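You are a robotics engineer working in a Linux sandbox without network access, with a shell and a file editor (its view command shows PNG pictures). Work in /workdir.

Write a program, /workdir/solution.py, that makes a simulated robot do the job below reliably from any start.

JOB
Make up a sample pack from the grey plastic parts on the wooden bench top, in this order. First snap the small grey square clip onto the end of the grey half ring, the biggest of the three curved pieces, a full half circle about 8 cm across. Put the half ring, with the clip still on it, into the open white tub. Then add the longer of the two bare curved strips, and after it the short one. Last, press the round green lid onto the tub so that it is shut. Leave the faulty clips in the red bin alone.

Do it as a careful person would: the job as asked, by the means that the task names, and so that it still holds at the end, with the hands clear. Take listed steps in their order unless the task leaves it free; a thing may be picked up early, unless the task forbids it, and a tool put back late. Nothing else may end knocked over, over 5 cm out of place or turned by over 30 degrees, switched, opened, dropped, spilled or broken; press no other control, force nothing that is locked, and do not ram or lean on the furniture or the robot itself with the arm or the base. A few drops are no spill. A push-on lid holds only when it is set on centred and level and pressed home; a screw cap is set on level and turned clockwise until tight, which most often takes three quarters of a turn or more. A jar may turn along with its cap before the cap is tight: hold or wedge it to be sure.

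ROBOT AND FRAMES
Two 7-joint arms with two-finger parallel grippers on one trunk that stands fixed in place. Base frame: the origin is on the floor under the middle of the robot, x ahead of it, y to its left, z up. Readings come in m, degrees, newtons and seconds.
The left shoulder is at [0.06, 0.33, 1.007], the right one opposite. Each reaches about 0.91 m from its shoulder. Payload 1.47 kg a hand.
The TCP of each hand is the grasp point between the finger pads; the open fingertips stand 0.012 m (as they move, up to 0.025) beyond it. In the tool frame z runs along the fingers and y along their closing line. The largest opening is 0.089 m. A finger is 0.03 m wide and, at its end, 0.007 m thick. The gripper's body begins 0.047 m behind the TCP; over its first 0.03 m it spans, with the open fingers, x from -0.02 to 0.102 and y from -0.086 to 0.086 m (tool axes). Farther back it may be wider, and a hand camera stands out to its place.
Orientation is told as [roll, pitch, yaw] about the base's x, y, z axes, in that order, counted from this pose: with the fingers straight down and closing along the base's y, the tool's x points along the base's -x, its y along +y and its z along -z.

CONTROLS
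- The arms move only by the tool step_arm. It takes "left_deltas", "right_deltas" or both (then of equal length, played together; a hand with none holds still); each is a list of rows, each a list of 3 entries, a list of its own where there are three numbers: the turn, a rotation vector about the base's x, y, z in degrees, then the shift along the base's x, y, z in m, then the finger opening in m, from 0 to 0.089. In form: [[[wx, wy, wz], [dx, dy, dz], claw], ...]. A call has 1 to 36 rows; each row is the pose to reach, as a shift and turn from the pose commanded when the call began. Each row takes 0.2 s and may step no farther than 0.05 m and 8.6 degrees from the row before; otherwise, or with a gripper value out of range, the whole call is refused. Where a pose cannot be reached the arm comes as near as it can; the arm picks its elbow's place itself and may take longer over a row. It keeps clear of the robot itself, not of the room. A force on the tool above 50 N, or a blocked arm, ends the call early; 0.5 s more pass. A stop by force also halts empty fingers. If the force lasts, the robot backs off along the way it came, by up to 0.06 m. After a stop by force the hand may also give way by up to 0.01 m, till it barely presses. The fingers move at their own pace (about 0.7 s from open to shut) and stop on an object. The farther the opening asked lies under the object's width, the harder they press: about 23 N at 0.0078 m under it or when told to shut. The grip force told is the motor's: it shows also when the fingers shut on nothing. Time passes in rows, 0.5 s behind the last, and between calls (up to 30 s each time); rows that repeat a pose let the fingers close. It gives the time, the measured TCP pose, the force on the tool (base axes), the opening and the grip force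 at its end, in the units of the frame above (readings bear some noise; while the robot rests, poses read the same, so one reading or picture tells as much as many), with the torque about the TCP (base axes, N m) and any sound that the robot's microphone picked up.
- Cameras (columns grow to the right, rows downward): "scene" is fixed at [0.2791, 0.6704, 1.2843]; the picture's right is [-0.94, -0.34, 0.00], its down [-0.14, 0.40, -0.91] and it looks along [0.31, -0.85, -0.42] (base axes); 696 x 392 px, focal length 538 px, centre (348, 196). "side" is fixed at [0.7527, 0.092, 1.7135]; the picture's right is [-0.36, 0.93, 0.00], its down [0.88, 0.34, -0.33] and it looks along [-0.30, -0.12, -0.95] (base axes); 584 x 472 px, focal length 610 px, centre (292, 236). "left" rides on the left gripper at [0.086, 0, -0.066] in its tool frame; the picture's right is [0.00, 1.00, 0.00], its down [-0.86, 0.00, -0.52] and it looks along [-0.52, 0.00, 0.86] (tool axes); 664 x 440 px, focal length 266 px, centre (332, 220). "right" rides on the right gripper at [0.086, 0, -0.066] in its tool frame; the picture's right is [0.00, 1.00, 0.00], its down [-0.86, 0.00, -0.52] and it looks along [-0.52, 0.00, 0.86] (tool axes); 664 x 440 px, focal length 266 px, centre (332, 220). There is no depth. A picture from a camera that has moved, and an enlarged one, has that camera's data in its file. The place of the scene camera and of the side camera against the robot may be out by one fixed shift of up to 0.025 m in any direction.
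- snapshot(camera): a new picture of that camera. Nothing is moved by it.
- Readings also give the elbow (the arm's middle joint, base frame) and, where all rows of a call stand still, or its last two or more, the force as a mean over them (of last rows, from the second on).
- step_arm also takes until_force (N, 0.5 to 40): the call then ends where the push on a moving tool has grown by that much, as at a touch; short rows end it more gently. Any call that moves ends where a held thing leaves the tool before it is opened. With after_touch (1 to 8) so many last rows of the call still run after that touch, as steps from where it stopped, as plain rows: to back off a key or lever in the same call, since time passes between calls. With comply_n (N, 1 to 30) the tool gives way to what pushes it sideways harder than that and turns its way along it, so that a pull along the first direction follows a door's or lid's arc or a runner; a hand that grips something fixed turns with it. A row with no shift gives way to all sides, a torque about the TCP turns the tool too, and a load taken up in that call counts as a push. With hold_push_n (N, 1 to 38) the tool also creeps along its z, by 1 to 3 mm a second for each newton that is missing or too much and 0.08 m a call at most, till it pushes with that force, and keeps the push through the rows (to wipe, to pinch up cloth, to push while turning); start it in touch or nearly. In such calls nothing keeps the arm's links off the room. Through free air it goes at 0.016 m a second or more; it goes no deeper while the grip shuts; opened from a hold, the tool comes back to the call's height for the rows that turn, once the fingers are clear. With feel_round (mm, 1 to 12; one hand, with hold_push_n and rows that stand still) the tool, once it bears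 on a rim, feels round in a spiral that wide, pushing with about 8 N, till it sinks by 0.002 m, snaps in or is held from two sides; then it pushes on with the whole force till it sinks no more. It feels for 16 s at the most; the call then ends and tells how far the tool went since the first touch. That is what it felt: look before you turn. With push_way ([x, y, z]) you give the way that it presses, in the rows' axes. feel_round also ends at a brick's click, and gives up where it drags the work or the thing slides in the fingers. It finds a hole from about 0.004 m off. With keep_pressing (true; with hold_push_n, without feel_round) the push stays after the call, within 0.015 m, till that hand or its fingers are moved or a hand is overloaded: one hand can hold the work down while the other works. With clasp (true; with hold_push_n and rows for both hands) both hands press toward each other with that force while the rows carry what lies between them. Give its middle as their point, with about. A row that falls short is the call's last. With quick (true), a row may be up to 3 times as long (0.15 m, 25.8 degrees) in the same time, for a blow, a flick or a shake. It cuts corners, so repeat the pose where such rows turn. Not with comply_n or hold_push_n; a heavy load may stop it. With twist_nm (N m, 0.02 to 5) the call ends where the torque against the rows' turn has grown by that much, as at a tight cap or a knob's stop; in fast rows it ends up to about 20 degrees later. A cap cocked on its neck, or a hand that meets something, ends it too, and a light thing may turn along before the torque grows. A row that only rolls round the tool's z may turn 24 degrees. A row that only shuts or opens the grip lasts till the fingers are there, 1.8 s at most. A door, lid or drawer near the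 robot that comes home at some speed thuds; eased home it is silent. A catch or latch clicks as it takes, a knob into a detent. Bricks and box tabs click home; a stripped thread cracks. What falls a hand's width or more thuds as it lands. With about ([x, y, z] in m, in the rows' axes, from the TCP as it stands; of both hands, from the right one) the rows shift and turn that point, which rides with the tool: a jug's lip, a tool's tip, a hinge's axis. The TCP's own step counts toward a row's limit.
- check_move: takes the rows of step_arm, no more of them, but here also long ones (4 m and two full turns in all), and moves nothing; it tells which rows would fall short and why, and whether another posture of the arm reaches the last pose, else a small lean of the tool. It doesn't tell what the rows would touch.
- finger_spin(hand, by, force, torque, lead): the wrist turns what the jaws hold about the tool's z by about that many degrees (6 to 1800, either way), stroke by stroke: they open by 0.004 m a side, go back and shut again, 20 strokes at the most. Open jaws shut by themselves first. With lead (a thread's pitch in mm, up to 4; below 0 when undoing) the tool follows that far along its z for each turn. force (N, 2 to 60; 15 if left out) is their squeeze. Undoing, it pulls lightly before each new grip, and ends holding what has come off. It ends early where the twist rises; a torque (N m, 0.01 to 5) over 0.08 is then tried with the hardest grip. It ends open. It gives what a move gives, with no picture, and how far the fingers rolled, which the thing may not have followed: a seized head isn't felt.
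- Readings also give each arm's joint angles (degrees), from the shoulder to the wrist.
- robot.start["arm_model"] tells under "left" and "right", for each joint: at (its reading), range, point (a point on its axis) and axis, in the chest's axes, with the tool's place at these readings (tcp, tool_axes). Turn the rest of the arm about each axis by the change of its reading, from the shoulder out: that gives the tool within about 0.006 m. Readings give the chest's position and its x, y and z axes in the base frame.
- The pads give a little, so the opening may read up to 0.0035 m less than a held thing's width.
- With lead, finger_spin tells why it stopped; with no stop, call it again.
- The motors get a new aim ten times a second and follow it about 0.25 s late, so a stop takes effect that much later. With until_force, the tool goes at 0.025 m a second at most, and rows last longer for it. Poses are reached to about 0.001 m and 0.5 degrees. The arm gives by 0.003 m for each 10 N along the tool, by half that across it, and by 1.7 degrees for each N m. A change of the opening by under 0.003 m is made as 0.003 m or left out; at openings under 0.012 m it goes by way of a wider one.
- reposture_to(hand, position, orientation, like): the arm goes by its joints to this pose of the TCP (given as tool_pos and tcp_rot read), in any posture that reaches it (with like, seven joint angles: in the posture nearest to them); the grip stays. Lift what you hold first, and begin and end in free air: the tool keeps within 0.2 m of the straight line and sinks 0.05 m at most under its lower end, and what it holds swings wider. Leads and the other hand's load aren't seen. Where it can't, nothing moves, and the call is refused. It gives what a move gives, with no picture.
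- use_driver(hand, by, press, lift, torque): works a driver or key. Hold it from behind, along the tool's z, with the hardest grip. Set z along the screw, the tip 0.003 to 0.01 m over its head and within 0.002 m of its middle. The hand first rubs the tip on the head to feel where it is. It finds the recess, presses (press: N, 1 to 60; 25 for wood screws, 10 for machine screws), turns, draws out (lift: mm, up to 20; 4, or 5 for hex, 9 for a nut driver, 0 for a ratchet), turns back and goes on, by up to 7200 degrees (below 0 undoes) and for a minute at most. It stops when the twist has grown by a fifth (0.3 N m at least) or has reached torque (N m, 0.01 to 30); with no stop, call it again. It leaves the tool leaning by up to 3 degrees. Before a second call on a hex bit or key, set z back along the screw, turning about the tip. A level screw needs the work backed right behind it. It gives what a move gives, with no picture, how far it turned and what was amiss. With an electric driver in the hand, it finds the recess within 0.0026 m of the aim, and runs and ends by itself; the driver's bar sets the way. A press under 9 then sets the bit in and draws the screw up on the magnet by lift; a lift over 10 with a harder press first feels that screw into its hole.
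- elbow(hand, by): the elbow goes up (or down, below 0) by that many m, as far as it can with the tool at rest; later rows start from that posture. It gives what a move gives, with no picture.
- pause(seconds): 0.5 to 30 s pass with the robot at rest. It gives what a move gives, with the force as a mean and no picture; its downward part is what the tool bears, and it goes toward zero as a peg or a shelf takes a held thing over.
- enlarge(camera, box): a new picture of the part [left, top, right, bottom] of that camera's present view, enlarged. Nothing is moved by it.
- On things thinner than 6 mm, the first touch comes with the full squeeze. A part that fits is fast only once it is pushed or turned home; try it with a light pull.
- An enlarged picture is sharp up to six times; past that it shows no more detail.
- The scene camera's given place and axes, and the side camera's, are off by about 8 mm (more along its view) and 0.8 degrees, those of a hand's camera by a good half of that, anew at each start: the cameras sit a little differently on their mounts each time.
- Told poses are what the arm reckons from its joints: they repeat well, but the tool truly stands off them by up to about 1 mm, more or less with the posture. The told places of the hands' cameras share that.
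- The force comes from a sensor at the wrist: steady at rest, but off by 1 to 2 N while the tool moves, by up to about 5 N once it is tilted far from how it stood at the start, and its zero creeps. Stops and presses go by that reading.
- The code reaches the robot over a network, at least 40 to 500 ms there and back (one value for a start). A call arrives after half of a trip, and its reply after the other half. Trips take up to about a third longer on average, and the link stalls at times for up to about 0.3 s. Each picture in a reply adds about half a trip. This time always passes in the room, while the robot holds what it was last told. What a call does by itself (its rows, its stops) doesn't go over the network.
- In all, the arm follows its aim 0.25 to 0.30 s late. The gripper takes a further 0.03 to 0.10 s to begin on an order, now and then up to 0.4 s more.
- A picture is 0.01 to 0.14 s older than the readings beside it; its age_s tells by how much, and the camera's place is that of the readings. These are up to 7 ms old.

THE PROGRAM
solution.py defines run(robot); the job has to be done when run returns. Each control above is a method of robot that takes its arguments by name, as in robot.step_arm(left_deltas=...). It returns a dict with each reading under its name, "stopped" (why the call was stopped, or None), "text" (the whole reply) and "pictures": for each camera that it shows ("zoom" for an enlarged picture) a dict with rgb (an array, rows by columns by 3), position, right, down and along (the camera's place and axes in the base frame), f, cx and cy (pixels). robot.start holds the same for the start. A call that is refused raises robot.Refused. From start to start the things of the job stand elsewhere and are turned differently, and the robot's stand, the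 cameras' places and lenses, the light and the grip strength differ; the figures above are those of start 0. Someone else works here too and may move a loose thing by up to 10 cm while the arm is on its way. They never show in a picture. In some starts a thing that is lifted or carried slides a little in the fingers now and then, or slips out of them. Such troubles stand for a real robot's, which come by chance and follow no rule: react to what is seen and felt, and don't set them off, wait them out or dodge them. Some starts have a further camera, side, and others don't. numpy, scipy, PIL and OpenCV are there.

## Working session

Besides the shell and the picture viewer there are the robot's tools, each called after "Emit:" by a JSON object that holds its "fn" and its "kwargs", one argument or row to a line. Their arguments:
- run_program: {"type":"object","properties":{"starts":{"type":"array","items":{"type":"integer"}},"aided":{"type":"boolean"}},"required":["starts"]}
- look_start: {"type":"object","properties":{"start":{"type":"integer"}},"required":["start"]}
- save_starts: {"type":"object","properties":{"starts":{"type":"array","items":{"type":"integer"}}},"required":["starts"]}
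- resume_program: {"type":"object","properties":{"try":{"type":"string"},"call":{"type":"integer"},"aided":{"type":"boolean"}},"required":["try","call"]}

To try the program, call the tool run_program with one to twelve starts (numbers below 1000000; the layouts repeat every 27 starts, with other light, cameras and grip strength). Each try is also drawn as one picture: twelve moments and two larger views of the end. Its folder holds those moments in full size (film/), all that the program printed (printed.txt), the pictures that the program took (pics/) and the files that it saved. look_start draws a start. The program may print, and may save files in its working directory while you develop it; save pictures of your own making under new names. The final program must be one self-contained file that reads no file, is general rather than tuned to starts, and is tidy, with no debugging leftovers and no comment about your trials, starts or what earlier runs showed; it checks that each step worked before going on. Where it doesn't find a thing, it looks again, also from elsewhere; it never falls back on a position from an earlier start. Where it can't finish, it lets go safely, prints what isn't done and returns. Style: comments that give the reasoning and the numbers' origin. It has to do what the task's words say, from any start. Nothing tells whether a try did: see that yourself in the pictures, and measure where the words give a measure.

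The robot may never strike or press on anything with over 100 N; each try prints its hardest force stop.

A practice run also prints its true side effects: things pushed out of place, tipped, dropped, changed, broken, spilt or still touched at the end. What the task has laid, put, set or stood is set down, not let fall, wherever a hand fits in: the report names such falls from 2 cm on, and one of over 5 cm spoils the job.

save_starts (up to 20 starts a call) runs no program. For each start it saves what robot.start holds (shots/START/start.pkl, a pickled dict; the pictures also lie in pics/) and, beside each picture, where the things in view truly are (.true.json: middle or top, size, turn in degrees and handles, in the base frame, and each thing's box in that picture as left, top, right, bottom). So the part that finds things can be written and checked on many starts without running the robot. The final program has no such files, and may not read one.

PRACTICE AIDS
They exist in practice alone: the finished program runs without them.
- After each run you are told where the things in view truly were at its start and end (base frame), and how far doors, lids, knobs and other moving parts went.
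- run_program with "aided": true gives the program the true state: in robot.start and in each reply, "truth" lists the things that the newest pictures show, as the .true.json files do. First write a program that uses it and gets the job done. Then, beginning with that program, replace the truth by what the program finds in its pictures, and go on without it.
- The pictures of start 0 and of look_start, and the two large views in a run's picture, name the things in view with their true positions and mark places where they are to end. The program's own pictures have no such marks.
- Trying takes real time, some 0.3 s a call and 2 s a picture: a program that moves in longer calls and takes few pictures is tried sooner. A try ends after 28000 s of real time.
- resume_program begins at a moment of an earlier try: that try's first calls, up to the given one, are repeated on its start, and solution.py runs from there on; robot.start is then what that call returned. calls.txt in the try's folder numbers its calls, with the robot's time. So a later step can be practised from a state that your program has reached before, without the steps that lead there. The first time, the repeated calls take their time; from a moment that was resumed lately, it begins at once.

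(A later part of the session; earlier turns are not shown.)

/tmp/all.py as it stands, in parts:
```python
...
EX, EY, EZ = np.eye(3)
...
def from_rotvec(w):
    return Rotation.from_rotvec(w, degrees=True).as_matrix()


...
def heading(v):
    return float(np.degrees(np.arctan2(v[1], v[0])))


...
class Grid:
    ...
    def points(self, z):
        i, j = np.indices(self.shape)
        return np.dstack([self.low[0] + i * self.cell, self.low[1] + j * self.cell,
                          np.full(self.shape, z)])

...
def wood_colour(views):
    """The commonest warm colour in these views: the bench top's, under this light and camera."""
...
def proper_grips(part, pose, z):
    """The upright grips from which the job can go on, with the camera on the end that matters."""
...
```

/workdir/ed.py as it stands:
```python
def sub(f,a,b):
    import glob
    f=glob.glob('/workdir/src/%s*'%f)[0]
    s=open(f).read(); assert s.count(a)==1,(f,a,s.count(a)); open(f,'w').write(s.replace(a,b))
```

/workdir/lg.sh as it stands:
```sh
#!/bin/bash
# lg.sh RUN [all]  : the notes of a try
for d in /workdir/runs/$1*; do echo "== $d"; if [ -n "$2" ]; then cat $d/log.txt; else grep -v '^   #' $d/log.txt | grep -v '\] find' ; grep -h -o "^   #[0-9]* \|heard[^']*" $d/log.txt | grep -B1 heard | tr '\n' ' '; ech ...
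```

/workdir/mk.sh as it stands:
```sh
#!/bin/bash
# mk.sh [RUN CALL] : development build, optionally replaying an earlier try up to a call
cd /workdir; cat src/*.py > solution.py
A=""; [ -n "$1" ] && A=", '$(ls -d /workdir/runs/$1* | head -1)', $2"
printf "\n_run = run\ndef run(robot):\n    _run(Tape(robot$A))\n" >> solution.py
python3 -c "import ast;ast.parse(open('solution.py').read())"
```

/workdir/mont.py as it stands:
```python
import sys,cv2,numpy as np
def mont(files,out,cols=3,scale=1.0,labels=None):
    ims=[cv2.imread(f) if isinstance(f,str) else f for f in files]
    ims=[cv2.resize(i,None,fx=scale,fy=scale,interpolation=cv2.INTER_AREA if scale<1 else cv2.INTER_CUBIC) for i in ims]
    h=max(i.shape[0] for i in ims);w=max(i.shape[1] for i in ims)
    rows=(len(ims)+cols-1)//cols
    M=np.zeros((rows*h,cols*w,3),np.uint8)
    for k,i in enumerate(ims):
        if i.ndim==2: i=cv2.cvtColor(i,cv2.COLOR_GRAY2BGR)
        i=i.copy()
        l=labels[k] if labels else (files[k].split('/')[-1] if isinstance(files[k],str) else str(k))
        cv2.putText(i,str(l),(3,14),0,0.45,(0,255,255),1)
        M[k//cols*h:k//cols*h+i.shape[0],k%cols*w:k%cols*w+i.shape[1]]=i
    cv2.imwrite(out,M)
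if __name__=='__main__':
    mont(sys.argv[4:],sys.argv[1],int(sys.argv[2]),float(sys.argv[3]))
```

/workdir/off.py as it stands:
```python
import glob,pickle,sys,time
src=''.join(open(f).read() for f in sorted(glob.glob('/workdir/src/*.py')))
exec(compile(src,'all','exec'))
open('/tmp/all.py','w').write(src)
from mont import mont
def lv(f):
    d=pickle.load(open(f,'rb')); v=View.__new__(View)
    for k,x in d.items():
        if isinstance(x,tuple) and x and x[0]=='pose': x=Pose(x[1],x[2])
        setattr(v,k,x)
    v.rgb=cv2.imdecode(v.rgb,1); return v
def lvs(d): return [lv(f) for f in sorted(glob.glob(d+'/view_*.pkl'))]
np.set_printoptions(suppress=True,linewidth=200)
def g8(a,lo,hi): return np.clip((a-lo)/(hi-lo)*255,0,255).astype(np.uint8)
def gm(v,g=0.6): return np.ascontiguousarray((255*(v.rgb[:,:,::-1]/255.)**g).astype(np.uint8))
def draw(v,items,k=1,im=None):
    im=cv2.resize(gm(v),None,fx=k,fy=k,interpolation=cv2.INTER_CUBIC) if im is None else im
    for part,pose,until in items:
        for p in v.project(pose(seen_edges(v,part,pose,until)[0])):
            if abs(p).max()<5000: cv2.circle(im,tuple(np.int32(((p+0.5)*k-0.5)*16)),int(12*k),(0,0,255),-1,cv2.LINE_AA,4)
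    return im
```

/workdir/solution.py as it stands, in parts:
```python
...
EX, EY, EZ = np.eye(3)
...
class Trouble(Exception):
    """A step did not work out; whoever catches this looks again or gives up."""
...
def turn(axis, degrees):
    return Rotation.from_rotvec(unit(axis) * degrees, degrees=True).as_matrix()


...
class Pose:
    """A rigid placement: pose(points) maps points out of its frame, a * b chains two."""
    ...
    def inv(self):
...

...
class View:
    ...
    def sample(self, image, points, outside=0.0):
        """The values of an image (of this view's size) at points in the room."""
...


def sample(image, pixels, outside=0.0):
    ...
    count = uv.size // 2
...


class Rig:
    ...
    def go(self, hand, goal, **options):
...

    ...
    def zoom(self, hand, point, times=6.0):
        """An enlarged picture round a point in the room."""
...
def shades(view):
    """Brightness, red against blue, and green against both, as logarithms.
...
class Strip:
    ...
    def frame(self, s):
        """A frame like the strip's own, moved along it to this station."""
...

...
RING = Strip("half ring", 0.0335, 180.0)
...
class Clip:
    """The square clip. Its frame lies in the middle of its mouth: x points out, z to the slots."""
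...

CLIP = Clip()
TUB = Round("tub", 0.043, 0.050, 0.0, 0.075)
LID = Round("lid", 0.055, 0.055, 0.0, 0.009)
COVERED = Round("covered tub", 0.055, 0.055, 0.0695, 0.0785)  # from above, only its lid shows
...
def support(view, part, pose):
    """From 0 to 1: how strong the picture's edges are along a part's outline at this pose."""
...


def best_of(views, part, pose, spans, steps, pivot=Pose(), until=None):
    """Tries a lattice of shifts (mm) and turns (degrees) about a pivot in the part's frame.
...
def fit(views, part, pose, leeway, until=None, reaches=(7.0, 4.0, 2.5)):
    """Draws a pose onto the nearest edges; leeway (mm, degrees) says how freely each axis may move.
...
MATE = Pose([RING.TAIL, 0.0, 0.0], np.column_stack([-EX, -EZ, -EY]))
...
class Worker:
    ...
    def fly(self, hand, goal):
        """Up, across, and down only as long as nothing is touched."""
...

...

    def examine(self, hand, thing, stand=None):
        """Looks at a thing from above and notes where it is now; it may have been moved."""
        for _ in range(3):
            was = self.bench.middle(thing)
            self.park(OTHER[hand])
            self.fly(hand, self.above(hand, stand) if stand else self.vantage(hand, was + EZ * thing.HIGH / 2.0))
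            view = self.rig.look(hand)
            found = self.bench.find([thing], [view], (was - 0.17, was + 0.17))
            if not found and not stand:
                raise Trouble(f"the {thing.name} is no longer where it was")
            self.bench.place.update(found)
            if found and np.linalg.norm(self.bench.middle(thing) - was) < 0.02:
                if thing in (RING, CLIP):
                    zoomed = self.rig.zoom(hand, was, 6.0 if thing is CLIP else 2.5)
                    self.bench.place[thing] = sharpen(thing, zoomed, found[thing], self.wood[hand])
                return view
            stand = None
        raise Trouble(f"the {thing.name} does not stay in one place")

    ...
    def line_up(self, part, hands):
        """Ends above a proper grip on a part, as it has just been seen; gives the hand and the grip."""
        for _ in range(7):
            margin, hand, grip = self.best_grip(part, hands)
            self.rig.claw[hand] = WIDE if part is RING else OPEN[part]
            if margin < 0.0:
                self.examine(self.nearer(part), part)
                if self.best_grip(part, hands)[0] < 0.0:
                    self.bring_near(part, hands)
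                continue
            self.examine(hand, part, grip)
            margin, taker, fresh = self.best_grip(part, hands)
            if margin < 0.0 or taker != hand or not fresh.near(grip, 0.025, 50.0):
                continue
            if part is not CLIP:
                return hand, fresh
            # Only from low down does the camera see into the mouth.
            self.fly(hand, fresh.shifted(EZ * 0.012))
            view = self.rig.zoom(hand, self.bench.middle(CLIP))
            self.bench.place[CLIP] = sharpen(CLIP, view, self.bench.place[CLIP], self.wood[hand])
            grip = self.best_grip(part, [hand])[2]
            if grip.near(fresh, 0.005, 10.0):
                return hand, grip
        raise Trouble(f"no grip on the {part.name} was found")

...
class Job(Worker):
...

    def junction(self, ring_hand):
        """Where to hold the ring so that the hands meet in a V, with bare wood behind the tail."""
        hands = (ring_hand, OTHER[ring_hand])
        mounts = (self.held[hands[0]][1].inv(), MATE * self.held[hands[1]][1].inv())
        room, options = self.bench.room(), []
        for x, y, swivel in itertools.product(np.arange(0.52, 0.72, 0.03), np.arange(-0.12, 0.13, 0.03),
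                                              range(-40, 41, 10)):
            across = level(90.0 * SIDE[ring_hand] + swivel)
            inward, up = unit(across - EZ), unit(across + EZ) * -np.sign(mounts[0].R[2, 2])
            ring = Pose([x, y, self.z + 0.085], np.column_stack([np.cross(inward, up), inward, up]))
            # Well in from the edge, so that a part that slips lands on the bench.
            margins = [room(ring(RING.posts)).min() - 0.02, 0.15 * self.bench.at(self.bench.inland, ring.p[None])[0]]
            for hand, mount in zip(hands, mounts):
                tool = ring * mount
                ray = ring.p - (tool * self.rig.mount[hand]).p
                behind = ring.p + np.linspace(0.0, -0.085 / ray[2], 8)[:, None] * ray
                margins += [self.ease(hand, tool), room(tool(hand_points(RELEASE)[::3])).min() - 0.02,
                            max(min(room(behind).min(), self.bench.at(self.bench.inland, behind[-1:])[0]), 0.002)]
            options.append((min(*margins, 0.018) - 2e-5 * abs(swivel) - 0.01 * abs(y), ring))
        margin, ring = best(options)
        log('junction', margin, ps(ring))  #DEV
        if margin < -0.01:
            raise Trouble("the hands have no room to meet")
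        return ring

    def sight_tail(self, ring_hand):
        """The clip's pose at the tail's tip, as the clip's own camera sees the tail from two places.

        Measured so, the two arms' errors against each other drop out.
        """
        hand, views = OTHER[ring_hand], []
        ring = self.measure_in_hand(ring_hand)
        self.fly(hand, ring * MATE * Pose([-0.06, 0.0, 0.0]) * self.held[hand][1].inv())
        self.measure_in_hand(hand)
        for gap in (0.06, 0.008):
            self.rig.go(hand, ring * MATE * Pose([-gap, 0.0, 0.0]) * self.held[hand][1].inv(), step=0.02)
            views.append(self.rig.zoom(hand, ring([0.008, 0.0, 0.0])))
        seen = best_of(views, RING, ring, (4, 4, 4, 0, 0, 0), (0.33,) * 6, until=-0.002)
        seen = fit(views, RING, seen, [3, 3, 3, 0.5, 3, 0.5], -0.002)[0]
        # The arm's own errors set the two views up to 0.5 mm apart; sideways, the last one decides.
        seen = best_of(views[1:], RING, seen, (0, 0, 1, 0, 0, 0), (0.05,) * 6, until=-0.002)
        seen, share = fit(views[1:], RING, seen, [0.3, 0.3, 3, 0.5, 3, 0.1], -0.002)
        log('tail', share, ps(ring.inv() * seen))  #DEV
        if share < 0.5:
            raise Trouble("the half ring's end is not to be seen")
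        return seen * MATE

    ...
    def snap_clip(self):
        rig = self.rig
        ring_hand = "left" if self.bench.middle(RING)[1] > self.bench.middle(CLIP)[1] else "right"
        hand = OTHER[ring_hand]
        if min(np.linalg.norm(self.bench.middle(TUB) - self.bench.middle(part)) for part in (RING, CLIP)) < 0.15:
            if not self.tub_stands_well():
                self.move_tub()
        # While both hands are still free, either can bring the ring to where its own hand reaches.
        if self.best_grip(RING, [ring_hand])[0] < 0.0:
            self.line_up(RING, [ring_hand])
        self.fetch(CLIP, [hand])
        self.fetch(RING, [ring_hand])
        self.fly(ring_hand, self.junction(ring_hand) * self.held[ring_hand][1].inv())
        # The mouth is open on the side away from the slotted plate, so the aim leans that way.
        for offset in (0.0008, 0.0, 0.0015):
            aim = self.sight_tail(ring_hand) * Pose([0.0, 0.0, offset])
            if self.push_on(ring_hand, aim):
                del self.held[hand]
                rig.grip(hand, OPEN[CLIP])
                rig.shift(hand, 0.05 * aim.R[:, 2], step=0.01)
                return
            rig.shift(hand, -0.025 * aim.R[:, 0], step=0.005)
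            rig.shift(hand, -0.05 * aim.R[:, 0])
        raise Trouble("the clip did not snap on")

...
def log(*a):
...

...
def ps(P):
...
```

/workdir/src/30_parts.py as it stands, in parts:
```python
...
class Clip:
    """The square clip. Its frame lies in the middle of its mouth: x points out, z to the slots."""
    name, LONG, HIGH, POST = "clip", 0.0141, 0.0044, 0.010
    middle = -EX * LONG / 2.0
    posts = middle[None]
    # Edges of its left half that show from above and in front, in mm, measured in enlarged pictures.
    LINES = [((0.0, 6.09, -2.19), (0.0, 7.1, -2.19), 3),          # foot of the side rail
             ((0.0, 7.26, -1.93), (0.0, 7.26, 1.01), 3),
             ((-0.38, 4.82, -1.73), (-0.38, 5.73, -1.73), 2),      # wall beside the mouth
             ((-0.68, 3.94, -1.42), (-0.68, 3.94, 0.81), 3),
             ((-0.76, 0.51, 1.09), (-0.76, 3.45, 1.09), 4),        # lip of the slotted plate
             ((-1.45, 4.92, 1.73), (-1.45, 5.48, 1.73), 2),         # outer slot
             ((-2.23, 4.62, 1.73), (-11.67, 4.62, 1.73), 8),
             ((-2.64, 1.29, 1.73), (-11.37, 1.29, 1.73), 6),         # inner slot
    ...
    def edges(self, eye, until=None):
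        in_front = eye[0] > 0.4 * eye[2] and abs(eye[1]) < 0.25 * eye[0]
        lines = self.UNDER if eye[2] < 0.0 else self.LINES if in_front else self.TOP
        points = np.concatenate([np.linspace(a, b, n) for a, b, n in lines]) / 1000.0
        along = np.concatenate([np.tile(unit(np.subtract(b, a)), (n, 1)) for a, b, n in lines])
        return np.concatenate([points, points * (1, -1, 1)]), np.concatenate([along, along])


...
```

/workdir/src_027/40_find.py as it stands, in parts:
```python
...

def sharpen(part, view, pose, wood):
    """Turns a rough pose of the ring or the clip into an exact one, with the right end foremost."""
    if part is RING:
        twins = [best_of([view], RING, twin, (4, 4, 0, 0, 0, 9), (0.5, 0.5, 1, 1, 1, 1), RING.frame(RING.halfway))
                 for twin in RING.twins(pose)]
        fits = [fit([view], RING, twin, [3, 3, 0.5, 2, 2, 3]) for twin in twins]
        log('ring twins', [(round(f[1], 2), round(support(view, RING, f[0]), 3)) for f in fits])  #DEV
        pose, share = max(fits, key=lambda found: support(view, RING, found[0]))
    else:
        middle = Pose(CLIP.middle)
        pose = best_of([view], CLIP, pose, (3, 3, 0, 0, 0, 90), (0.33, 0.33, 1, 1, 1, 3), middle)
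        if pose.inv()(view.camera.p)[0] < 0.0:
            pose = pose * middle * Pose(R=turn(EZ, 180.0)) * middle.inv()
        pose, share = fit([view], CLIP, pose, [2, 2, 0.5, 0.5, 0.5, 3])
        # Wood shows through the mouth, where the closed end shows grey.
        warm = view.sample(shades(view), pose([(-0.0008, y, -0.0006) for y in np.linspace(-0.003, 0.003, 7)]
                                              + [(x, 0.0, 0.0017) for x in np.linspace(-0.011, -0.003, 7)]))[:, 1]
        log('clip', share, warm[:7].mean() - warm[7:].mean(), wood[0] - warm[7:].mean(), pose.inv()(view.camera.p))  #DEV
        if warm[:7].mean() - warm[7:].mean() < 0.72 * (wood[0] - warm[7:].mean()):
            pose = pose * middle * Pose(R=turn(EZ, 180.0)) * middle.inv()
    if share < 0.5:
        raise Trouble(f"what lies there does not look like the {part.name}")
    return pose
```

View /tmp/m.png

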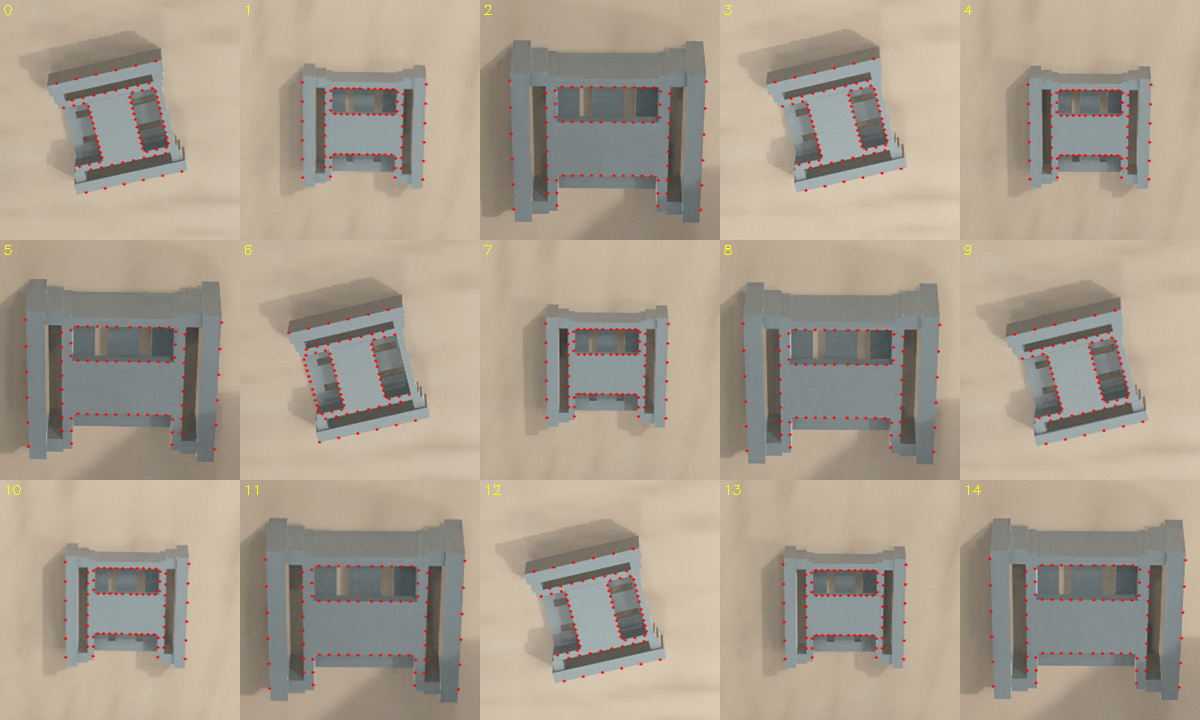

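```bash
cd /workdir && cat > e31.py <<'E'
from ed import sub
s=open('src/40_find.py').read()
i=s.index('def sharpen(')
s=s[:i]+'''def sharpen_ring(view, pose):
    """Turns a rough pose of the ring into an exact one, with the tail at the right end; and its share."""
    twins = [best_of([view], RING, twin, (4, 4, 0, 0, 0, 9), (0.5, 0.5, 1, 1, 1, 1), RING.frame(RING.halfway))
             for twin in RING.twins(pose)]
    fits = [fit([view], RING, twin, [3, 3, 0.5, 2, 2, 3]) for twin in twins]
    log('ring twins', [(round(f[1], 2), round(support(view, RING, f[0]), 3)) for f in fits])  #DEV
    return max(fits, key=lambda found: support(view, RING, found[0]))


def sharpen_clip(view, pose, wood):
    """Turns a rough pose of the clip into an exact one, with the right face up and end foremost."""
    middle = Pose(CLIP.middle)
    other_end = middle * Pose(R=turn(EZ, 180.0)) * middle.inv()
    steps, leeway = (0.33, 0.33, 1, 1, 1, 3), [2, 2, 0.5, 0.5, 0.5, 3]
    pose = best_of([view], CLIP, pose if pose.R[2, 2] > 0.0 else pose * OVER, (3, 3, 0, 0, 0, 90), steps, middle)
    pose, share = fit([view], CLIP, pose if pose.inv()(view.camera.p)[0] > 0.0 else pose * other_end, leeway)
    log('clip', share, pose.inv()(view.camera.p))  #DEV
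    if share < 0.85:  # of the top's edges, the underside has about three quarters
        over = fit([view], CLIP, best_of([view], CLIP, pose * OVER, (3, 3, 0, 0, 0, 180), steps, middle), leeway)
        log('over', over[1], ps(over[0]))  #DEV
        if over[1] > share:
            return over
    # Wood shows through the mouth, where the closed end shows grey.
    mouth, plate = [view.sample(shades(view), pose(np.linspace(a, b, 7) / 1000.0))[:, 1].mean()
                    for a, b in (((-0.8, -3.0, -0.6), (-0.8, 3.0, -0.6)), ((-11.0, 0.0, 1.7), (-3.0, 0.0, 1.7)))]
    return pose if mouth - plate > 0.72 * (wood[0] - plate) else pose * other_end, share
'''
open('src/40_find.py','w').write(s)
sub('30','''CLIP = Clip()
''','''CLIP = Clip()
OVER = Pose(R=turn(EX, 180.0))  # turns a part upside down
''')
sub('70','''                    zoomed = self.rig.zoom(hand, was, 6.0 if thing is CLIP else 2.5)
                    self.bench.place[thing] = sharpen(thing, zoomed, found[thing], self.wood[hand])
''','''                    self.study(hand, thing)
''')
sub('70','''            view = self.rig.zoom(hand, self.bench.middle(CLIP))
            self.bench.place[CLIP] = sharpen(CLIP, view, self.bench.place[CLIP], self.wood[hand])
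''','''            self.study(hand, CLIP)
''')
sub('70','''    def examine(self, hand, thing, stand=None):''','''    def study(self, hand, part):
        """Finds exactly how the ring or the clip lies, in an enlarged picture."""
        view, rough = self.rig.zoom(hand, self.bench.middle(part), 6.0 if part is CLIP else 2.5), self.bench.place[part]
        pose, share = sharpen_clip(view, rough, self.wood[hand]) if part is CLIP else sharpen_ring(view, rough)
        if share < 0.5:
            raise Trouble(f"what lies there does not look like the {part.name}")
        self.bench.place[part] = pose

    def examine(self, hand, thing, stand=None):''')
sub('80','''    def junction(self, ring_hand):''','''    def mate(self, hand):
        """The clip's pose at the tail's tip, with the hand that holds it on the ring's outer side."""
        return MATE if self.held[hand][1].R[2, 2] < 0.0 else MATE * OVER

    def junction(self, ring_hand):''')
sub('80','''MATE * self.held[hands[1]][1].inv())''','''self.mate(hands[1]) * self.held[hands[1]][1].inv())''')
sub('80','''        self.fly(hand, ring * MATE * Pose(''','''        self.fly(hand, ring * self.mate(hand) * Pose(''')
sub('80','''            self.rig.go(hand, ring * MATE * Pose(''','''            self.rig.go(hand, ring * self.mate(hand) * Pose(''')
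sub('80','''        return seen * MATE''','''        return seen * self.mate(hand)''')
sub('80','''0.05 * aim.R[:, 2], step=0.01)''','''-0.05 * rig.pose(hand).R[:, 2], step=0.01)''')
E
python3 e31.py && ./mk.sh 026_start126 89 && echo "DROPS.update({'clip':0.3})" >> solution.py && sed -n 85,92p runs/026_start126/calls.txt
```

```text
85 175.9 s snapshot
86 179.9 s step_arm
87 181.2 s pause
88 181.6 s snapshot
89 182.1 s snapshot
90 188.0 s step_arm
91 191.0 s step_arm
92 193.4 s step_arm
```

Emit:
{"fn": "resume_program", "kwargs": {
  "try": "026_start126",
  "call": 89
}}

```text
start 126: the program ran to its end; ended at 614 s after 214 calls; force stops 0; side effects: none; picture: runs/028_start126/film.png
truly, at the start (base frame, m): half ring middle [0.662, 0.195, 0.824], turned -103.0 degrees; packing tub middle [0.684, -0.249, 0.858], turned -51.0 degrees; long curved strip middle [0.647, 0.265, 0.824], turned -168.0 degrees; short curved strip middle [0.556, 0.071, 0.824], turned -154.0 degrees; tub lid middle [0.54, -0.17, 0.824], turned 180.0 degrees; gauge block middle [0.548, -0.32, 0.83], turned -90.0 degrees; grey clip middle [0.63, 0.003, 0.822], turned 180.0 degrees; rubber stamp middle [0.518, 0.39, 0.859], turned -85.0 degrees
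truly, at the end (base frame, m): half ring middle [0.653, -0.328, 0.83], turned 9.0 degrees; packing tub middle [0.661, -0.325, 0.858], turned -57.0 degrees; long curved strip middle [0.661, -0.336, 0.833], turned -104.0 degrees; rubber stamp middle [0.518, 0.39, 0.859], turned -85.0 degrees; ink pad middle [0.548, 0.51, 0.828], turned -90.0 degrees; gauge block middle [0.548, -0.32, 0.83], turned -90.0 degrees; red peak marker middle [0.601, -0.452, 0.839], slid to 0.0 (shut 0.0, open 0.025); pull tester fork middle [0.598, -0.47, 0.839], slid to -0.0 (shut 0.0, open 0.025); tub lid middle [0.661, -0.325, 0.894], turned 180.0 degrees; grey clip middle [0.684, -0.351, 0.832], turned -180.0 degrees
truly, parts that move: red peak marker slides from 0 (shut) to 25 (open) mm: 0 at the start, 0 to 0 on the way, 0 at the end; pull tester fork slides from 0 (shut) to 25 (open) mm: -0 at the start, -0 to -0 on the way, -0 at the end; left packing bench drawer slides from 0 (shut) to 365 (open) mm: 0 at the start, 0 to 0 on the way, 0 at the end; bottom left parts cabinet drawer slides from 0 (shut) to 125 (open) mm: 0 at the start, 0 to 0 on the way, 0 at the end; bottom second parts cabinet drawer slides from 0 (shut) to 125 (open) mm: 0 at the start, 0 to 0 on the way, 0 at the end; right packing bench drawer slides from 0 (shut) to 365 (open) mm: 0 at the start, 0 to 0 on the way, 0 at the end; bottom third parts cabinet drawer slides from 0 (shut) to 125 (open) mm: 0 at the start, 0 to 0 on the way, 0 at the end; bottom right parts cabinet drawer slides from 0 (shut) to 125 (open) mm: 0 at the start, 0 to 0 on the way, 0 at the end
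Trouble: the clip is not in the fingers
Trouble: there is no way to slide the covered tub
The sample pack is made up and shut.
```

```bash
cd /workdir && ./lg.sh 028 | sed -n '/DROP/,$p' | cut -c1-170; grep -E '^\[[0-9]+\] find (tub|covered)' runs/028_start126/log.txt | cut -c1-80
```

```text
[66] DROP clip [629.2, -7.6, 939.1] [-127.2, -127.2, -0.1]
[66] TROUBLE the clip is not in the fingers
[89] truth half ring [0.662, 0.195, 0.824] -103.0 90 [0.82, 0.827]
[89] truth grey clip [0.608, 0.0, 0.822] 14.0 90 [0.82, 0.824]
[89] truth long curved strip [0.647, 0.265, 0.824] -168.0 90 [0.82, 0.827]
[89] truth short curved strip [0.556, 0.071, 0.824] -154.0 90 [0.82, 0.827]
[89] truth packing tub [0.684, -0.249, 0.858] -51.0 0 [0.82, 0.895]
[89] truth tub lid [0.54, -0.17, 0.824] 180.0 0 [0.82, 0.829]
[96] clip 0.6447 [0.0095 0.0702 0.1816]
[96] over 0.9857 [608.7, -6.1, 821.1] [-142.0, 110.6, -0.0]
[100] clip 0.7632 [0.0647 0.0008 0.1808]
[100] over 0.9714 [605.4, 6.5, 820.8] [110.1, 142.1, -0.2]
[105] clip 0.7895 [0.0632 0.0009 0.1806]
[105] over 0.9714 [605.3, 6.7, 821.0] [110.6, 142.0, -0.1]
[109] clip 0.6596 [0.0662 0.0011 0.0977]
[109] over 0.9286 [605.2, 7.1, 820.8] [-110.7, -141.8, -0.1]
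[117] ring twins [(0.94, 0.925), (0.84, 0.866)]
[122] junction 0.0174 [580.0, 0.0, 904.0] [-43.9, 11.8, -28.4]
[126] in hand half ring 0.9318 [-0.8, 0.3, -1.5] [-0.8, -1.5, 0.0]
[130] in hand clip 0.7 [-0.3, -0.0, 1.6] [0.0, -5.7, 0.0]
[136] tail 1.0 [0.2, 0.9, 1.7] [-0.2, 1.4, 0.1]
[141]   at [-0.   0.4 -0.1] [-3.5 -0.4  1.3]
[142]   at [-0.2  1.3 -0.3] [-4.  -1.3  0.6]
[143]   at [-0.1 -1.5 -0.7] [-3.2  0.9  0.2]
[144]   at [-0.2  2.5  0. ] [-3.6 -1.4  0.2]
[145]   at [ 3.9 -0.7  1. ] [ 0.9  3.3 -0.7]
[148]   at [ 3.8 -0.6 -0.2] [-0.   0.5  2.5]
[149]   at [ 6.5 -0.3 -0.6] [-3.4 -0.1  4.1]
[151]   at [11.5 -0.7 -0.6] [-8.3 -0.2  3.9]
[155]   at [12.3 -0.4 -0. ] [-2.6 -0.  -1.8]
[156]   at [12.3 -0.5  0.1] [-1.8  0.  -3. ]
[157]   at [11.9 -0.2  0.2] [-0.8 -0.2 -4.1]
[158]   at [11.9 -0.3  0.2] [-0.4 -0.5 -4.1]
[159]   at [11.8 -0.4  0. ] [ 0.6 -0.3 -4.2]
[160]   at [12.   0.   0.3] [ 1.4  0.  -4. ]
[161]   at [11.9 -0.3  0.4] [ 2.8  0.1 -4.9]
[173] spot -0.0037 [ 0.623 -0.075  0.819] 0.018 -0.016046502
[173] carry right 0.012 [ 0.644 -0.306  0.819] 0.024 35.3483
[184] deep [-1.4, 18.2, 45.6] [0.0, 179.4, 14.1] 0.0186
[191] short by [0.0001 0.0003 0.0005]
[203] deep [-1.3, 8.3, 43.2] [0.0, 180.0, 0.0] 0.0184
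[209] short by [-0.0004 -0.0001  0.0004]
[222] deep [-1.4, -3.3, 43.2] [0.0, 180.0, 0.0] 0.0199
[227] short by [-0.0002 -0.0008 -0.0008]
[230] clasp 0.018 [('[507.1, -114.3, 845.4] [162.6, 43.6, 4.6]', array([-0.5      ,  0.8660254,  0.       ])), ('[572.4, -227.3, 845.4] [-162.6, -43.6, 4.6]', array([ 0.5
[244] lid in hands 0.6415 0.118 [0.5, -1.0, -1.1] [-0.5, -1.4, -0.0]
[248] lid in hands 0.7238 0.1179 [-0.1, -1.5, -2.1] [-1.4, -0.1, -0.0]
[248] lid off 0.7671 [ -0.2526  -0.34   -88.9824] [-0.0354 -1.4486  0.0309]
[261] press [-0.0001  0.0002  0.0004] [-0.2  0.4 -0.2]
[264] slide covered tub right -0.016046502 [ 0.625  -0.0691  0.8189] [ 0.6603 -0.3271  0.8189]
[264] TROUBLE there is no way to slide the covered tub
[286] truth half ring [0.662, 0.195, 0.824] -103.0 90 [0.82, 0.827]
[286] truth grey clip [0.608, 0.0, 0.822] 14.0 90 [0.82, 0.824]
[286] truth long curved strip [0.647, 0.265, 0.824] -168.0 90 [0.82, 0.827]
[286] truth short curved strip [0.556, 0.071, 0.824] -154.0 90 [0.82, 0.827]
[286] truth packing tub [0.684, -0.249, 0.858] -51.0 0 [0.82, 0.895]
[286] truth tub lid [0.54, -0.17, 0.824] 180.0 0 [0.82, 0.829]
[286] slide covered tub right 0.0238 [ 0.6242 -0.0701  0.8185] [ 0.6603 -0.3271  0.8189]
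   #152  heard: snap --    #263  heard: snap 
Trouble: the clip is not in the fingers
Trouble: there is no way to slide the covered tub
The sample pack is made up and shut.
[36] find tub 0.9489 [683.8, -249.3, 819.0] [0.0, 0.0, 0.0]
[89] find tub 0.9496 [683.8, -249.3, 819.0] [0.0, 0.0, 0.0]
[170] find tub 0.591 [660.2, -326.9, 819.0] [-0.0, 0.0, 0.0]
[173] find tub 0.9552 [660.3, -327.1, 818.9] [0.0, -0.0, -0.0]
[189] find tub 0.8969 [627.8, -75.7, 819.1] [0.0, -0.0, 0.0]
[207] find tub 0.9496 [628.6, -75.5, 819.1] [-0.0, -0.0, 0.0]
[225] find tub 0.7342 [626.5, -71.6, 819.0] [0.0, 0.0, 0.0]
[258] find covered tub 0.9391 [625.0, -69.1, 818.9] [-0.0, -0.0, -0.0]
[286] find covered tub 0.9744 [624.2, -70.1, 818.5] [-0.0, 0.0, 0.0]
[291] find covered tub 0.9527 [625.3, -69.8, 819.0] [-0.0, -0.0, 0.0]
[300] find covered tub 0.9524 [660.9, -327.1, 819.0] [-0.0, -0.0, 0.0]
```

```bash
cd /workdir && cat > t23.py <<'E'
from off import *
class Stop(Exception): pass
import re
v=lv('runs/028_start126/view_130.pkl')
l=[x for x in open('runs/028_start126/log.txt') if x.startswith('[109] over')][0]
p,w=[np.array(eval(x)) for x in re.findall(r'\[[^\]]*,[^\]]*\]',l)]
pose=Pose(p/1000,from_rotvec(w)); g=proper_grips(CLIP,pose,0.819)[0].inv()*pose
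p0=v.tool*g
p1=p0*Pose(np.array([-0.3,0,1.6])/1000,from_rotvec([0,-5.7,0]))
mont([draw(v,[(CLIP,p,None)],2)[150:750,330:1000] for p in (p0,p1)],'/tmp/m.png',2)
E
python3 t23.py
```

```text
(no output)
```

View /tmp/m.png

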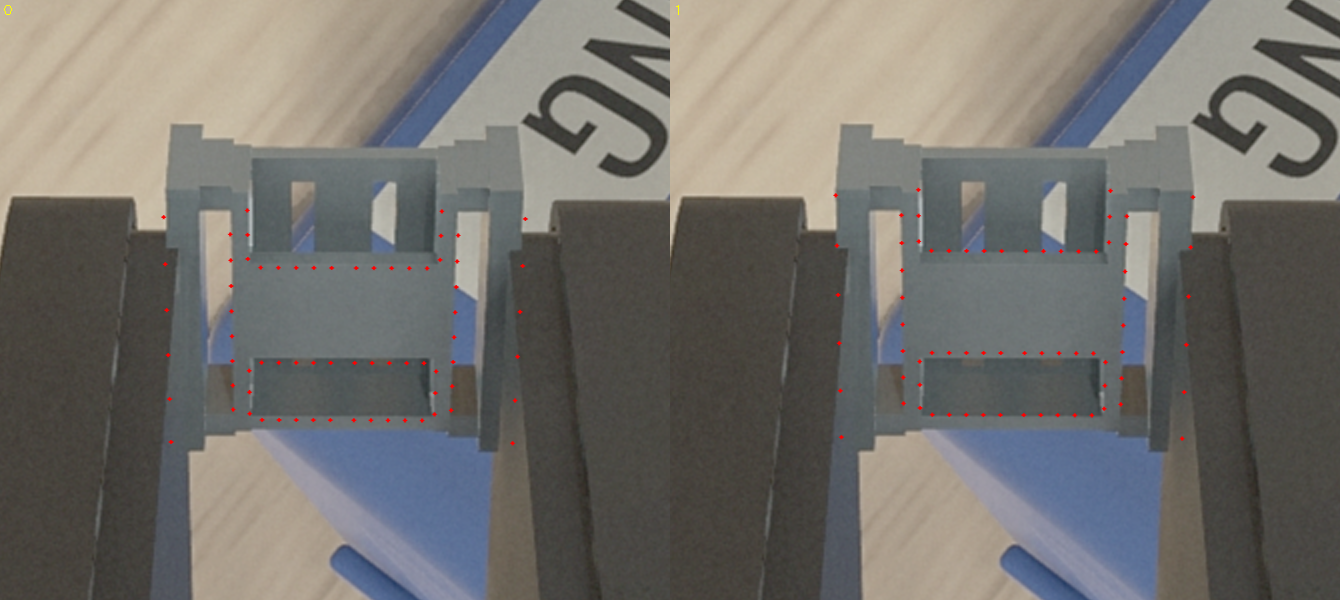

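```bash
cd /workdir && cat > e32.py <<'E'
from ed import sub
s=open('src/30_parts.py').read()
i=s.index('    # Edges of its left half'); j=s.index('        points = np.concatenate([np.linspace(a, b, n)')
s=s[:i]+'''    # Edges of its left half in mm, measured in enlarged pictures: from, to, and how many points.
    SLOTS = [((-2.23, 4.62, 1.73), (-11.67, 4.62, 1.73), 8),       # outer slot
             ((-2.64, 1.29, 1.73), (-11.37, 1.29, 1.73), 6),       # inner slot
             ((-2.64, 2.15, 1.73), (-11.37, 2.15, 1.73), 6),
             ((-2.07, 1.57, 1.73), (-2.07, 1.88, 1.73), 2),
             ((-11.98, 1.57, 1.73), (-11.98, 1.88, 1.73), 2),
             ((-13.33, 0.51, 1.73), (-13.33, 3.45, 1.73), 4)]      # closed end
    # Seen from the side or from behind, only the top's edges count: they are alike from both ends.
    TOP = SLOTS + [((-1.0, 7.26, 2.19), (-13.1, 7.26, 2.19), 6),   # side rail
                   ((-0.76, 0.51, 1.73), (-0.76, 3.45, 1.73), 4)]  # lip of the slotted plate
    FRONT = SLOTS + [((0.0, 6.09, -2.19), (0.0, 7.1, -2.19), 3),   # ends of the side rail
                     ((0.0, 7.26, -1.93), (0.0, 7.26, 1.01), 3),
                     ((-14.11, 6.14, 2.19), (-14.11, 6.6, 2.19), 2),
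                     ((-0.38, 4.82, -1.73), (-0.38, 5.73, -1.73), 2),  # wall beside the mouth
                     ((-0.68, 3.94, -1.42), (-0.68, 3.94, 0.81), 3),
                     ((-1.45, 4.92, 1.73), (-1.45, 5.48, 1.73), 2),
                     ((-0.76, 0.51, 1.09), (-0.76, 3.45, 1.09), 4)]    # lip
    # A fall can leave it upside down, which shows the bar that is its floor, and a window behind.
    UNDER = [((-2.23, 4.62, -1.73), (-11.67, 4.62, -1.73), 8),     # outer slot
             ((-1.0, 3.92, -1.73), (-3.5, 3.92, -1.73), 3),        # walls before and behind the bar
             ((-9.5, 3.92, -1.73), (-11.9, 3.92, -1.73), 3),
             ((-9.05, 0.5, -1.73), (-9.05, 3.4, -1.73), 5),        # window
             ((-12.25, 0.5, -1.73), (-12.25, 3.4, -1.73), 5),
             ((-3.95, 0.5, -1.73), (-3.95, 3.4, -1.73), 5)]        # the bar's front
    UNDER_FRONT = UNDER[:-1] + [((-3.95, 0.5, -1.09), (-3.95, 3.4, -1.09), 4),
                                ((0.0, 6.09, 2.19), (0.0, 7.1, 2.19), 3),
                                ((0.0, 7.26, -1.01), (0.0, 7.26, 1.93), 3),
                                ((-0.76, 0.51, 1.73), (-0.76, 3.45, 1.73), 4)]

    def edges(self, eye, until=None):
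        if eye[0] > 0.4 * abs(eye[2]) and abs(eye[1]) < 0.25 * eye[0]:
            lines = self.FRONT if eye[2] > 0.0 else self.UNDER_FRONT
        else:
            lines = self.TOP if eye[2] > 0.0 else self.UNDER
'''+s[j:]
open('src/30_parts.py','w').write(s)
E
python3 e32.py; cat >> t23.py <<'E'
eye = p0.inv()(v.camera.p) - CLIP.middle
pivot = Pose(CLIP.middle, turn(EY, np.degrees(np.arctan2(eye[0], eye[2]))))
pose = best_of([v], CLIP, p0, (7, 0.6, 6, 0, 12, 0), (0.25, 0.3, 2, 1, 4, 1), pivot)
pose, share = fit([v], CLIP, pose, [3, 1, 3, 0.7, 5, 0.7]); print(share, ps(p0.inv()*pose))
cv2.imwrite('/tmp/m.png',draw(v,[(CLIP,pose,None)],2)[230:630,430:900])
E
python3 t23.py; cat > t22.py <<'E'
from off import *
import re,collections
log=lambda *a:None
for run in ['026_start126','026_start128','026_start129','026_start130','028_start126','027_start132','027_start133']:
    c=None; res=[]
    for l in open('runs/%s/log.txt'%run):
        m=re.match(r'\[(\d+)\] find clip \S+ \[(.*?)\]',l)
        if m: c=np.array(eval(m[2]))/1000
        m=re.match(r'\[(\d+)\] clip (\S+)',l)
        if m and len(res)<22:
            v=lv('runs/%s/view_%03d.pkl'%(run,int(m[1]))); p,sh=sharpen_clip(v,Pose(c),wood_colour([v]))
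            res.append('%s%.2f/%d'%('+' if p.R[2,2]>0 else '-',sh,round(heading(p.R[:,0]))))
    print(run[-3:],*res)
E
python3 t22.py
```

```text
0.9473684210526315 [-0.3, -0.0, 0.9] [-0.0, -1.9, -0.1]
126 +1.00/90 +1.00/90 +0.99/90 -0.98/-76 -0.97/104 -0.88/104 -0.97/-76 -0.97/104 -0.90/104 -0.95/-76 -0.97/104 -0.84/104 -0.93/-76 -1.00/104 -0.88/104 -0.93/-76 -0.95/104 -0.91/104 -0.97/-76 -1.00/104 -0.88/104
128 +1.00/-90 +1.00/90 +1.00/90 +0.99/90 -1.00/-23 -0.86/-23 -0.98/-23 -0.86/-23 -0.97/157 -1.00/-23 -0.61/-23 -1.00/-23 -0.88/-23 -1.00/-23 -0.88/-23 -1.00/-23 -0.88/-23 -0.97/157 -1.00/-23 -0.87/-23 -0.97/-23 -0.93/-23
129 +1.00/90 +1.00/90 +1.00/90 +1.00/-90 +1.00/90 +0.86/-90 +1.00/-90 +0.99/-90 -1.00/32 -0.59/33 -0.78/32 -0.90/33 -1.00/33 -0.58/33 -0.98/33 -0.93/33 -1.00/32 -0.55/33 -0.91/33 -0.88/32 -1.00/32 -0.59/33
130 +1.00/90 +1.00/90 +0.99/90 +1.00/91 +1.00/91 +1.00/90 +0.62/-167 +0.99/12 +0.96/12
126 +1.00/90 +1.00/90 +0.99/90 -0.97/-76 -0.95/105 -1.00/104 -0.82/104
132 +1.00/90 +0.91/90 +1.00/90
133 +1.00/-90 +1.00/90 +1.00/90 +0.98/90
```

View /tmp/m.png

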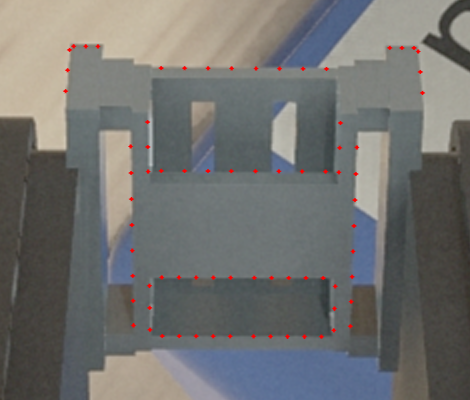

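```bash
cd /workdir && cat > t24.py <<'E'
from off import *
import re
ims=[]
for run,n in (('026_start129',207),('026_start129',213),('026_start128',200)):
    for l in open('runs/%s/log.txt'%run):
        m=re.match(r'\[(\d+)\] find clip \S+ \[(.*?)\]',l)
        if m and int(m[1])<n: c=np.array(eval(m[2]))/1000
    v=lv('runs/%s/view_%03d.pkl'%(run,n)); p,sh=sharpen_clip(v,Pose(c),wood_colour([v])); print(sh,ps(p),p.inv()(v.camera.p))
    ims.append(draw(v,[(CLIP,p,None)],2)[220:660,440:880])
mont(ims,'/tmp/m.png',3)
E
python3 t24.py
```

```text
0.5921052631578947 [716.1, -210.8, 820.2] [-172.3, -50.5, -2.0] [ 0.06888136 -0.0015951  -0.09206998]
0.7758620689655172 [717.4, -210.1, 820.9] [172.8, 50.3, -0.0] [-0.08048579  0.00156816 -0.17641136]
0.881578947368421 [656.2, -168.0, 822.0] [-176.2, 35.9, 0.2] [ 0.07018255  0.00065657 -0.10272136]
```

View /tmp/m.png

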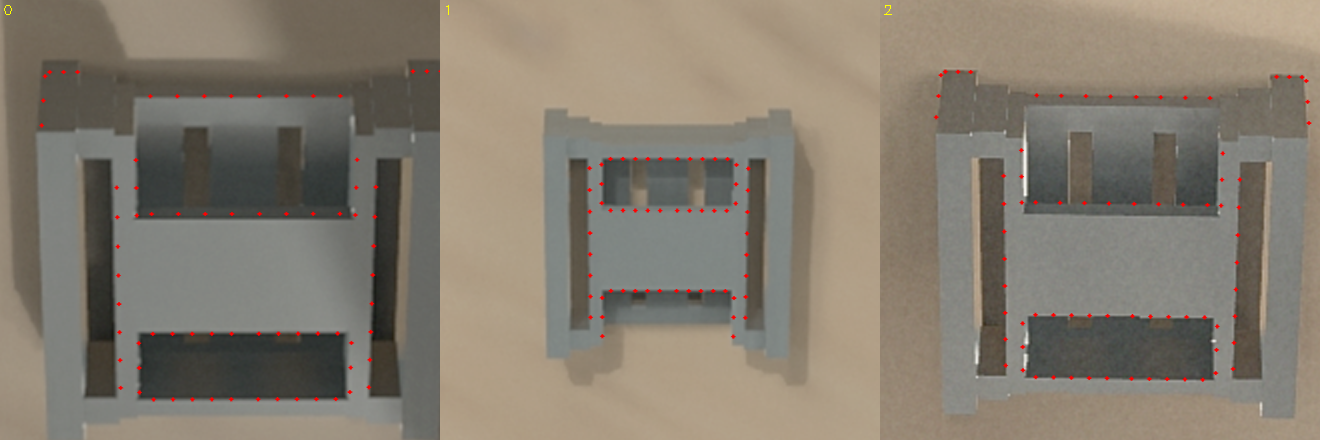

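```bash
cd /workdir && cat > e33.py <<'E'
from ed import sub
sub('30','''    UNDER_FRONT = UNDER[:-1] + [((-3.95, 0.5, -1.09), (-3.95, 3.4, -1.09), 4),
                                ((0.0, 6.09, 2.19), (0.0, 7.1, 2.19), 3),
                                ((0.0, 7.26, -1.01), (0.0, 7.26, 1.93), 3),
                                ((-0.76, 0.51, 1.73), (-0.76, 3.45, 1.73), 4)]
''','''    UNDER_FRONT = UNDER + [((-3.95, 0.5, -1.09), (-3.95, 3.4, -1.09), 2),
                           ((0.0, 6.09, 2.19), (0.0, 7.1, 2.19), 3),   # end of the side rail
                           ((0.0, 7.26, -1.01), (0.0, 7.26, 1.93), 3),
                           ((-0.76, 0.5, 1.73), (-0.76, 3.4, 1.73), 2),  # lip
                           ((-0.76, 0.5, 1.09), (-0.76, 3.4, 1.09), 2)]
''')
sub('30','''             ((-3.95, 0.5, -1.73), (-3.95, 3.4, -1.73), 5)]''','''             ((-3.95, 0.5, -1.73), (-3.95, 3.4, -1.73), 4)]''')
E
python3 e33.py; python3 t23.py; python3 t22.py | cut -c1-260; grep -nE 'DROP|find (short|long)|TROUBLE' runs/026_start131/log.txt | cut -c1-120 | tail -22
```

```text
0.875 [-0.5, -0.0, 1.1] [0.0, -1.7, 0.0]
126 +1.00/90 +1.00/90 +0.99/90 -0.96/-76 -0.96/104 -0.88/104 -0.95/-76 -0.95/104 -0.89/104 -0.95/-76 -0.96/104 -0.84/104 -0.95/-76 -1.00/104 -0.86/104 -0.95/-76 -0.96/104 -0.91/104 -0.96/-76 -1.00/104 -0.88/104
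128 +1.00/-90 +1.00/90 +1.00/90 +0.99/90 -1.00/-23 -0.89/-23 -0.98/-23 -0.86/-23 -0.96/157 -1.00/-23 -0.90/-23 -0.98/-23 -0.88/-23 -1.00/-23 -0.85/-23 -1.00/-23 -0.88/-23 -1.00/-23 -1.00/-23 -0.88/-23 -0.98/-23 -0.91/-23
129 +1.00/90 +1.00/90 +1.00/90 +1.00/-90 +1.00/90 +0.86/-90 +1.00/-90 +0.99/-90 -1.00/33 -0.75/33 -0.77/33 -0.89/33 -1.00/33 -0.84/33 -0.98/32 -0.93/33 -1.00/33 -0.81/33 -0.91/33 -0.88/32 -1.00/32 -0.78/33
130 +1.00/90 +1.00/90 +0.99/90 +1.00/91 +1.00/91 +1.00/90 +0.62/-167 +0.99/12 +0.96/12
126 +1.00/90 +1.00/90 +0.99/90 -0.96/-76 -0.95/105 -1.00/104 -0.84/104
132 +1.00/90 +0.91/90 +1.00/90
133 +1.00/-90 +1.00/90 +1.00/90 +0.98/90
123:[137] TROUBLE the half ring is not in the fingers
138:[165] find long strip 0.9299 [641.7, 286.3, 823.2] [0.0, 0.0, 165.0]
139:[165] find short strip 0.6802 [552.9, 77.9, 823.2] [0.0, 0.0, 171.0]
255:[274] DROP half ring+ [631.1, -91.1, 947.3] [-46.0, 171.1, -13.7]
256:[274] TROUBLE the half ring is not in the fingers
265:[296] find long strip 0.9298 [641.7, 286.3, 823.2] [0.0, 0.0, 165.0]
266:[296] find short strip 0.9692 [550.8, 77.6, 823.2] [0.0, 0.0, 174.0]
274:[312] find long strip 0.929 [641.7, 286.3, 823.2] [0.0, 0.0, 165.0]
275:[312] find short strip 0.9699 [550.8, 77.6, 823.2] [0.0, 0.0, 174.0]
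286:[316] find long strip 0.9432 [640.7, 288.3, 823.2] [0.0, 0.0, 165.0]
305:[335] find short strip 0.9745 [548.7, 76.3, 823.2] [0.0, 0.0, 177.0]
312:[342] DROP short strip [554.5, 73.0, 939.7] [177.3, -30.8, 0.2]
313:[342] TROUBLE the short strip is not in the fingers
322:[365] find short strip 0.6702 None
329:[381] find short strip 0.6749 None
338:[381] TROUBLE the short strip is not to be seen
348:[405] find short strip 0.6662 None
355:[421] find short strip 0.6682 None
364:[421] TROUBLE the short strip is not to be seen
374:[445] find short strip 0.6612 None
381:[461] find short strip 0.6725 None
390:[461] TROUBLE the short strip is not to be seen
```

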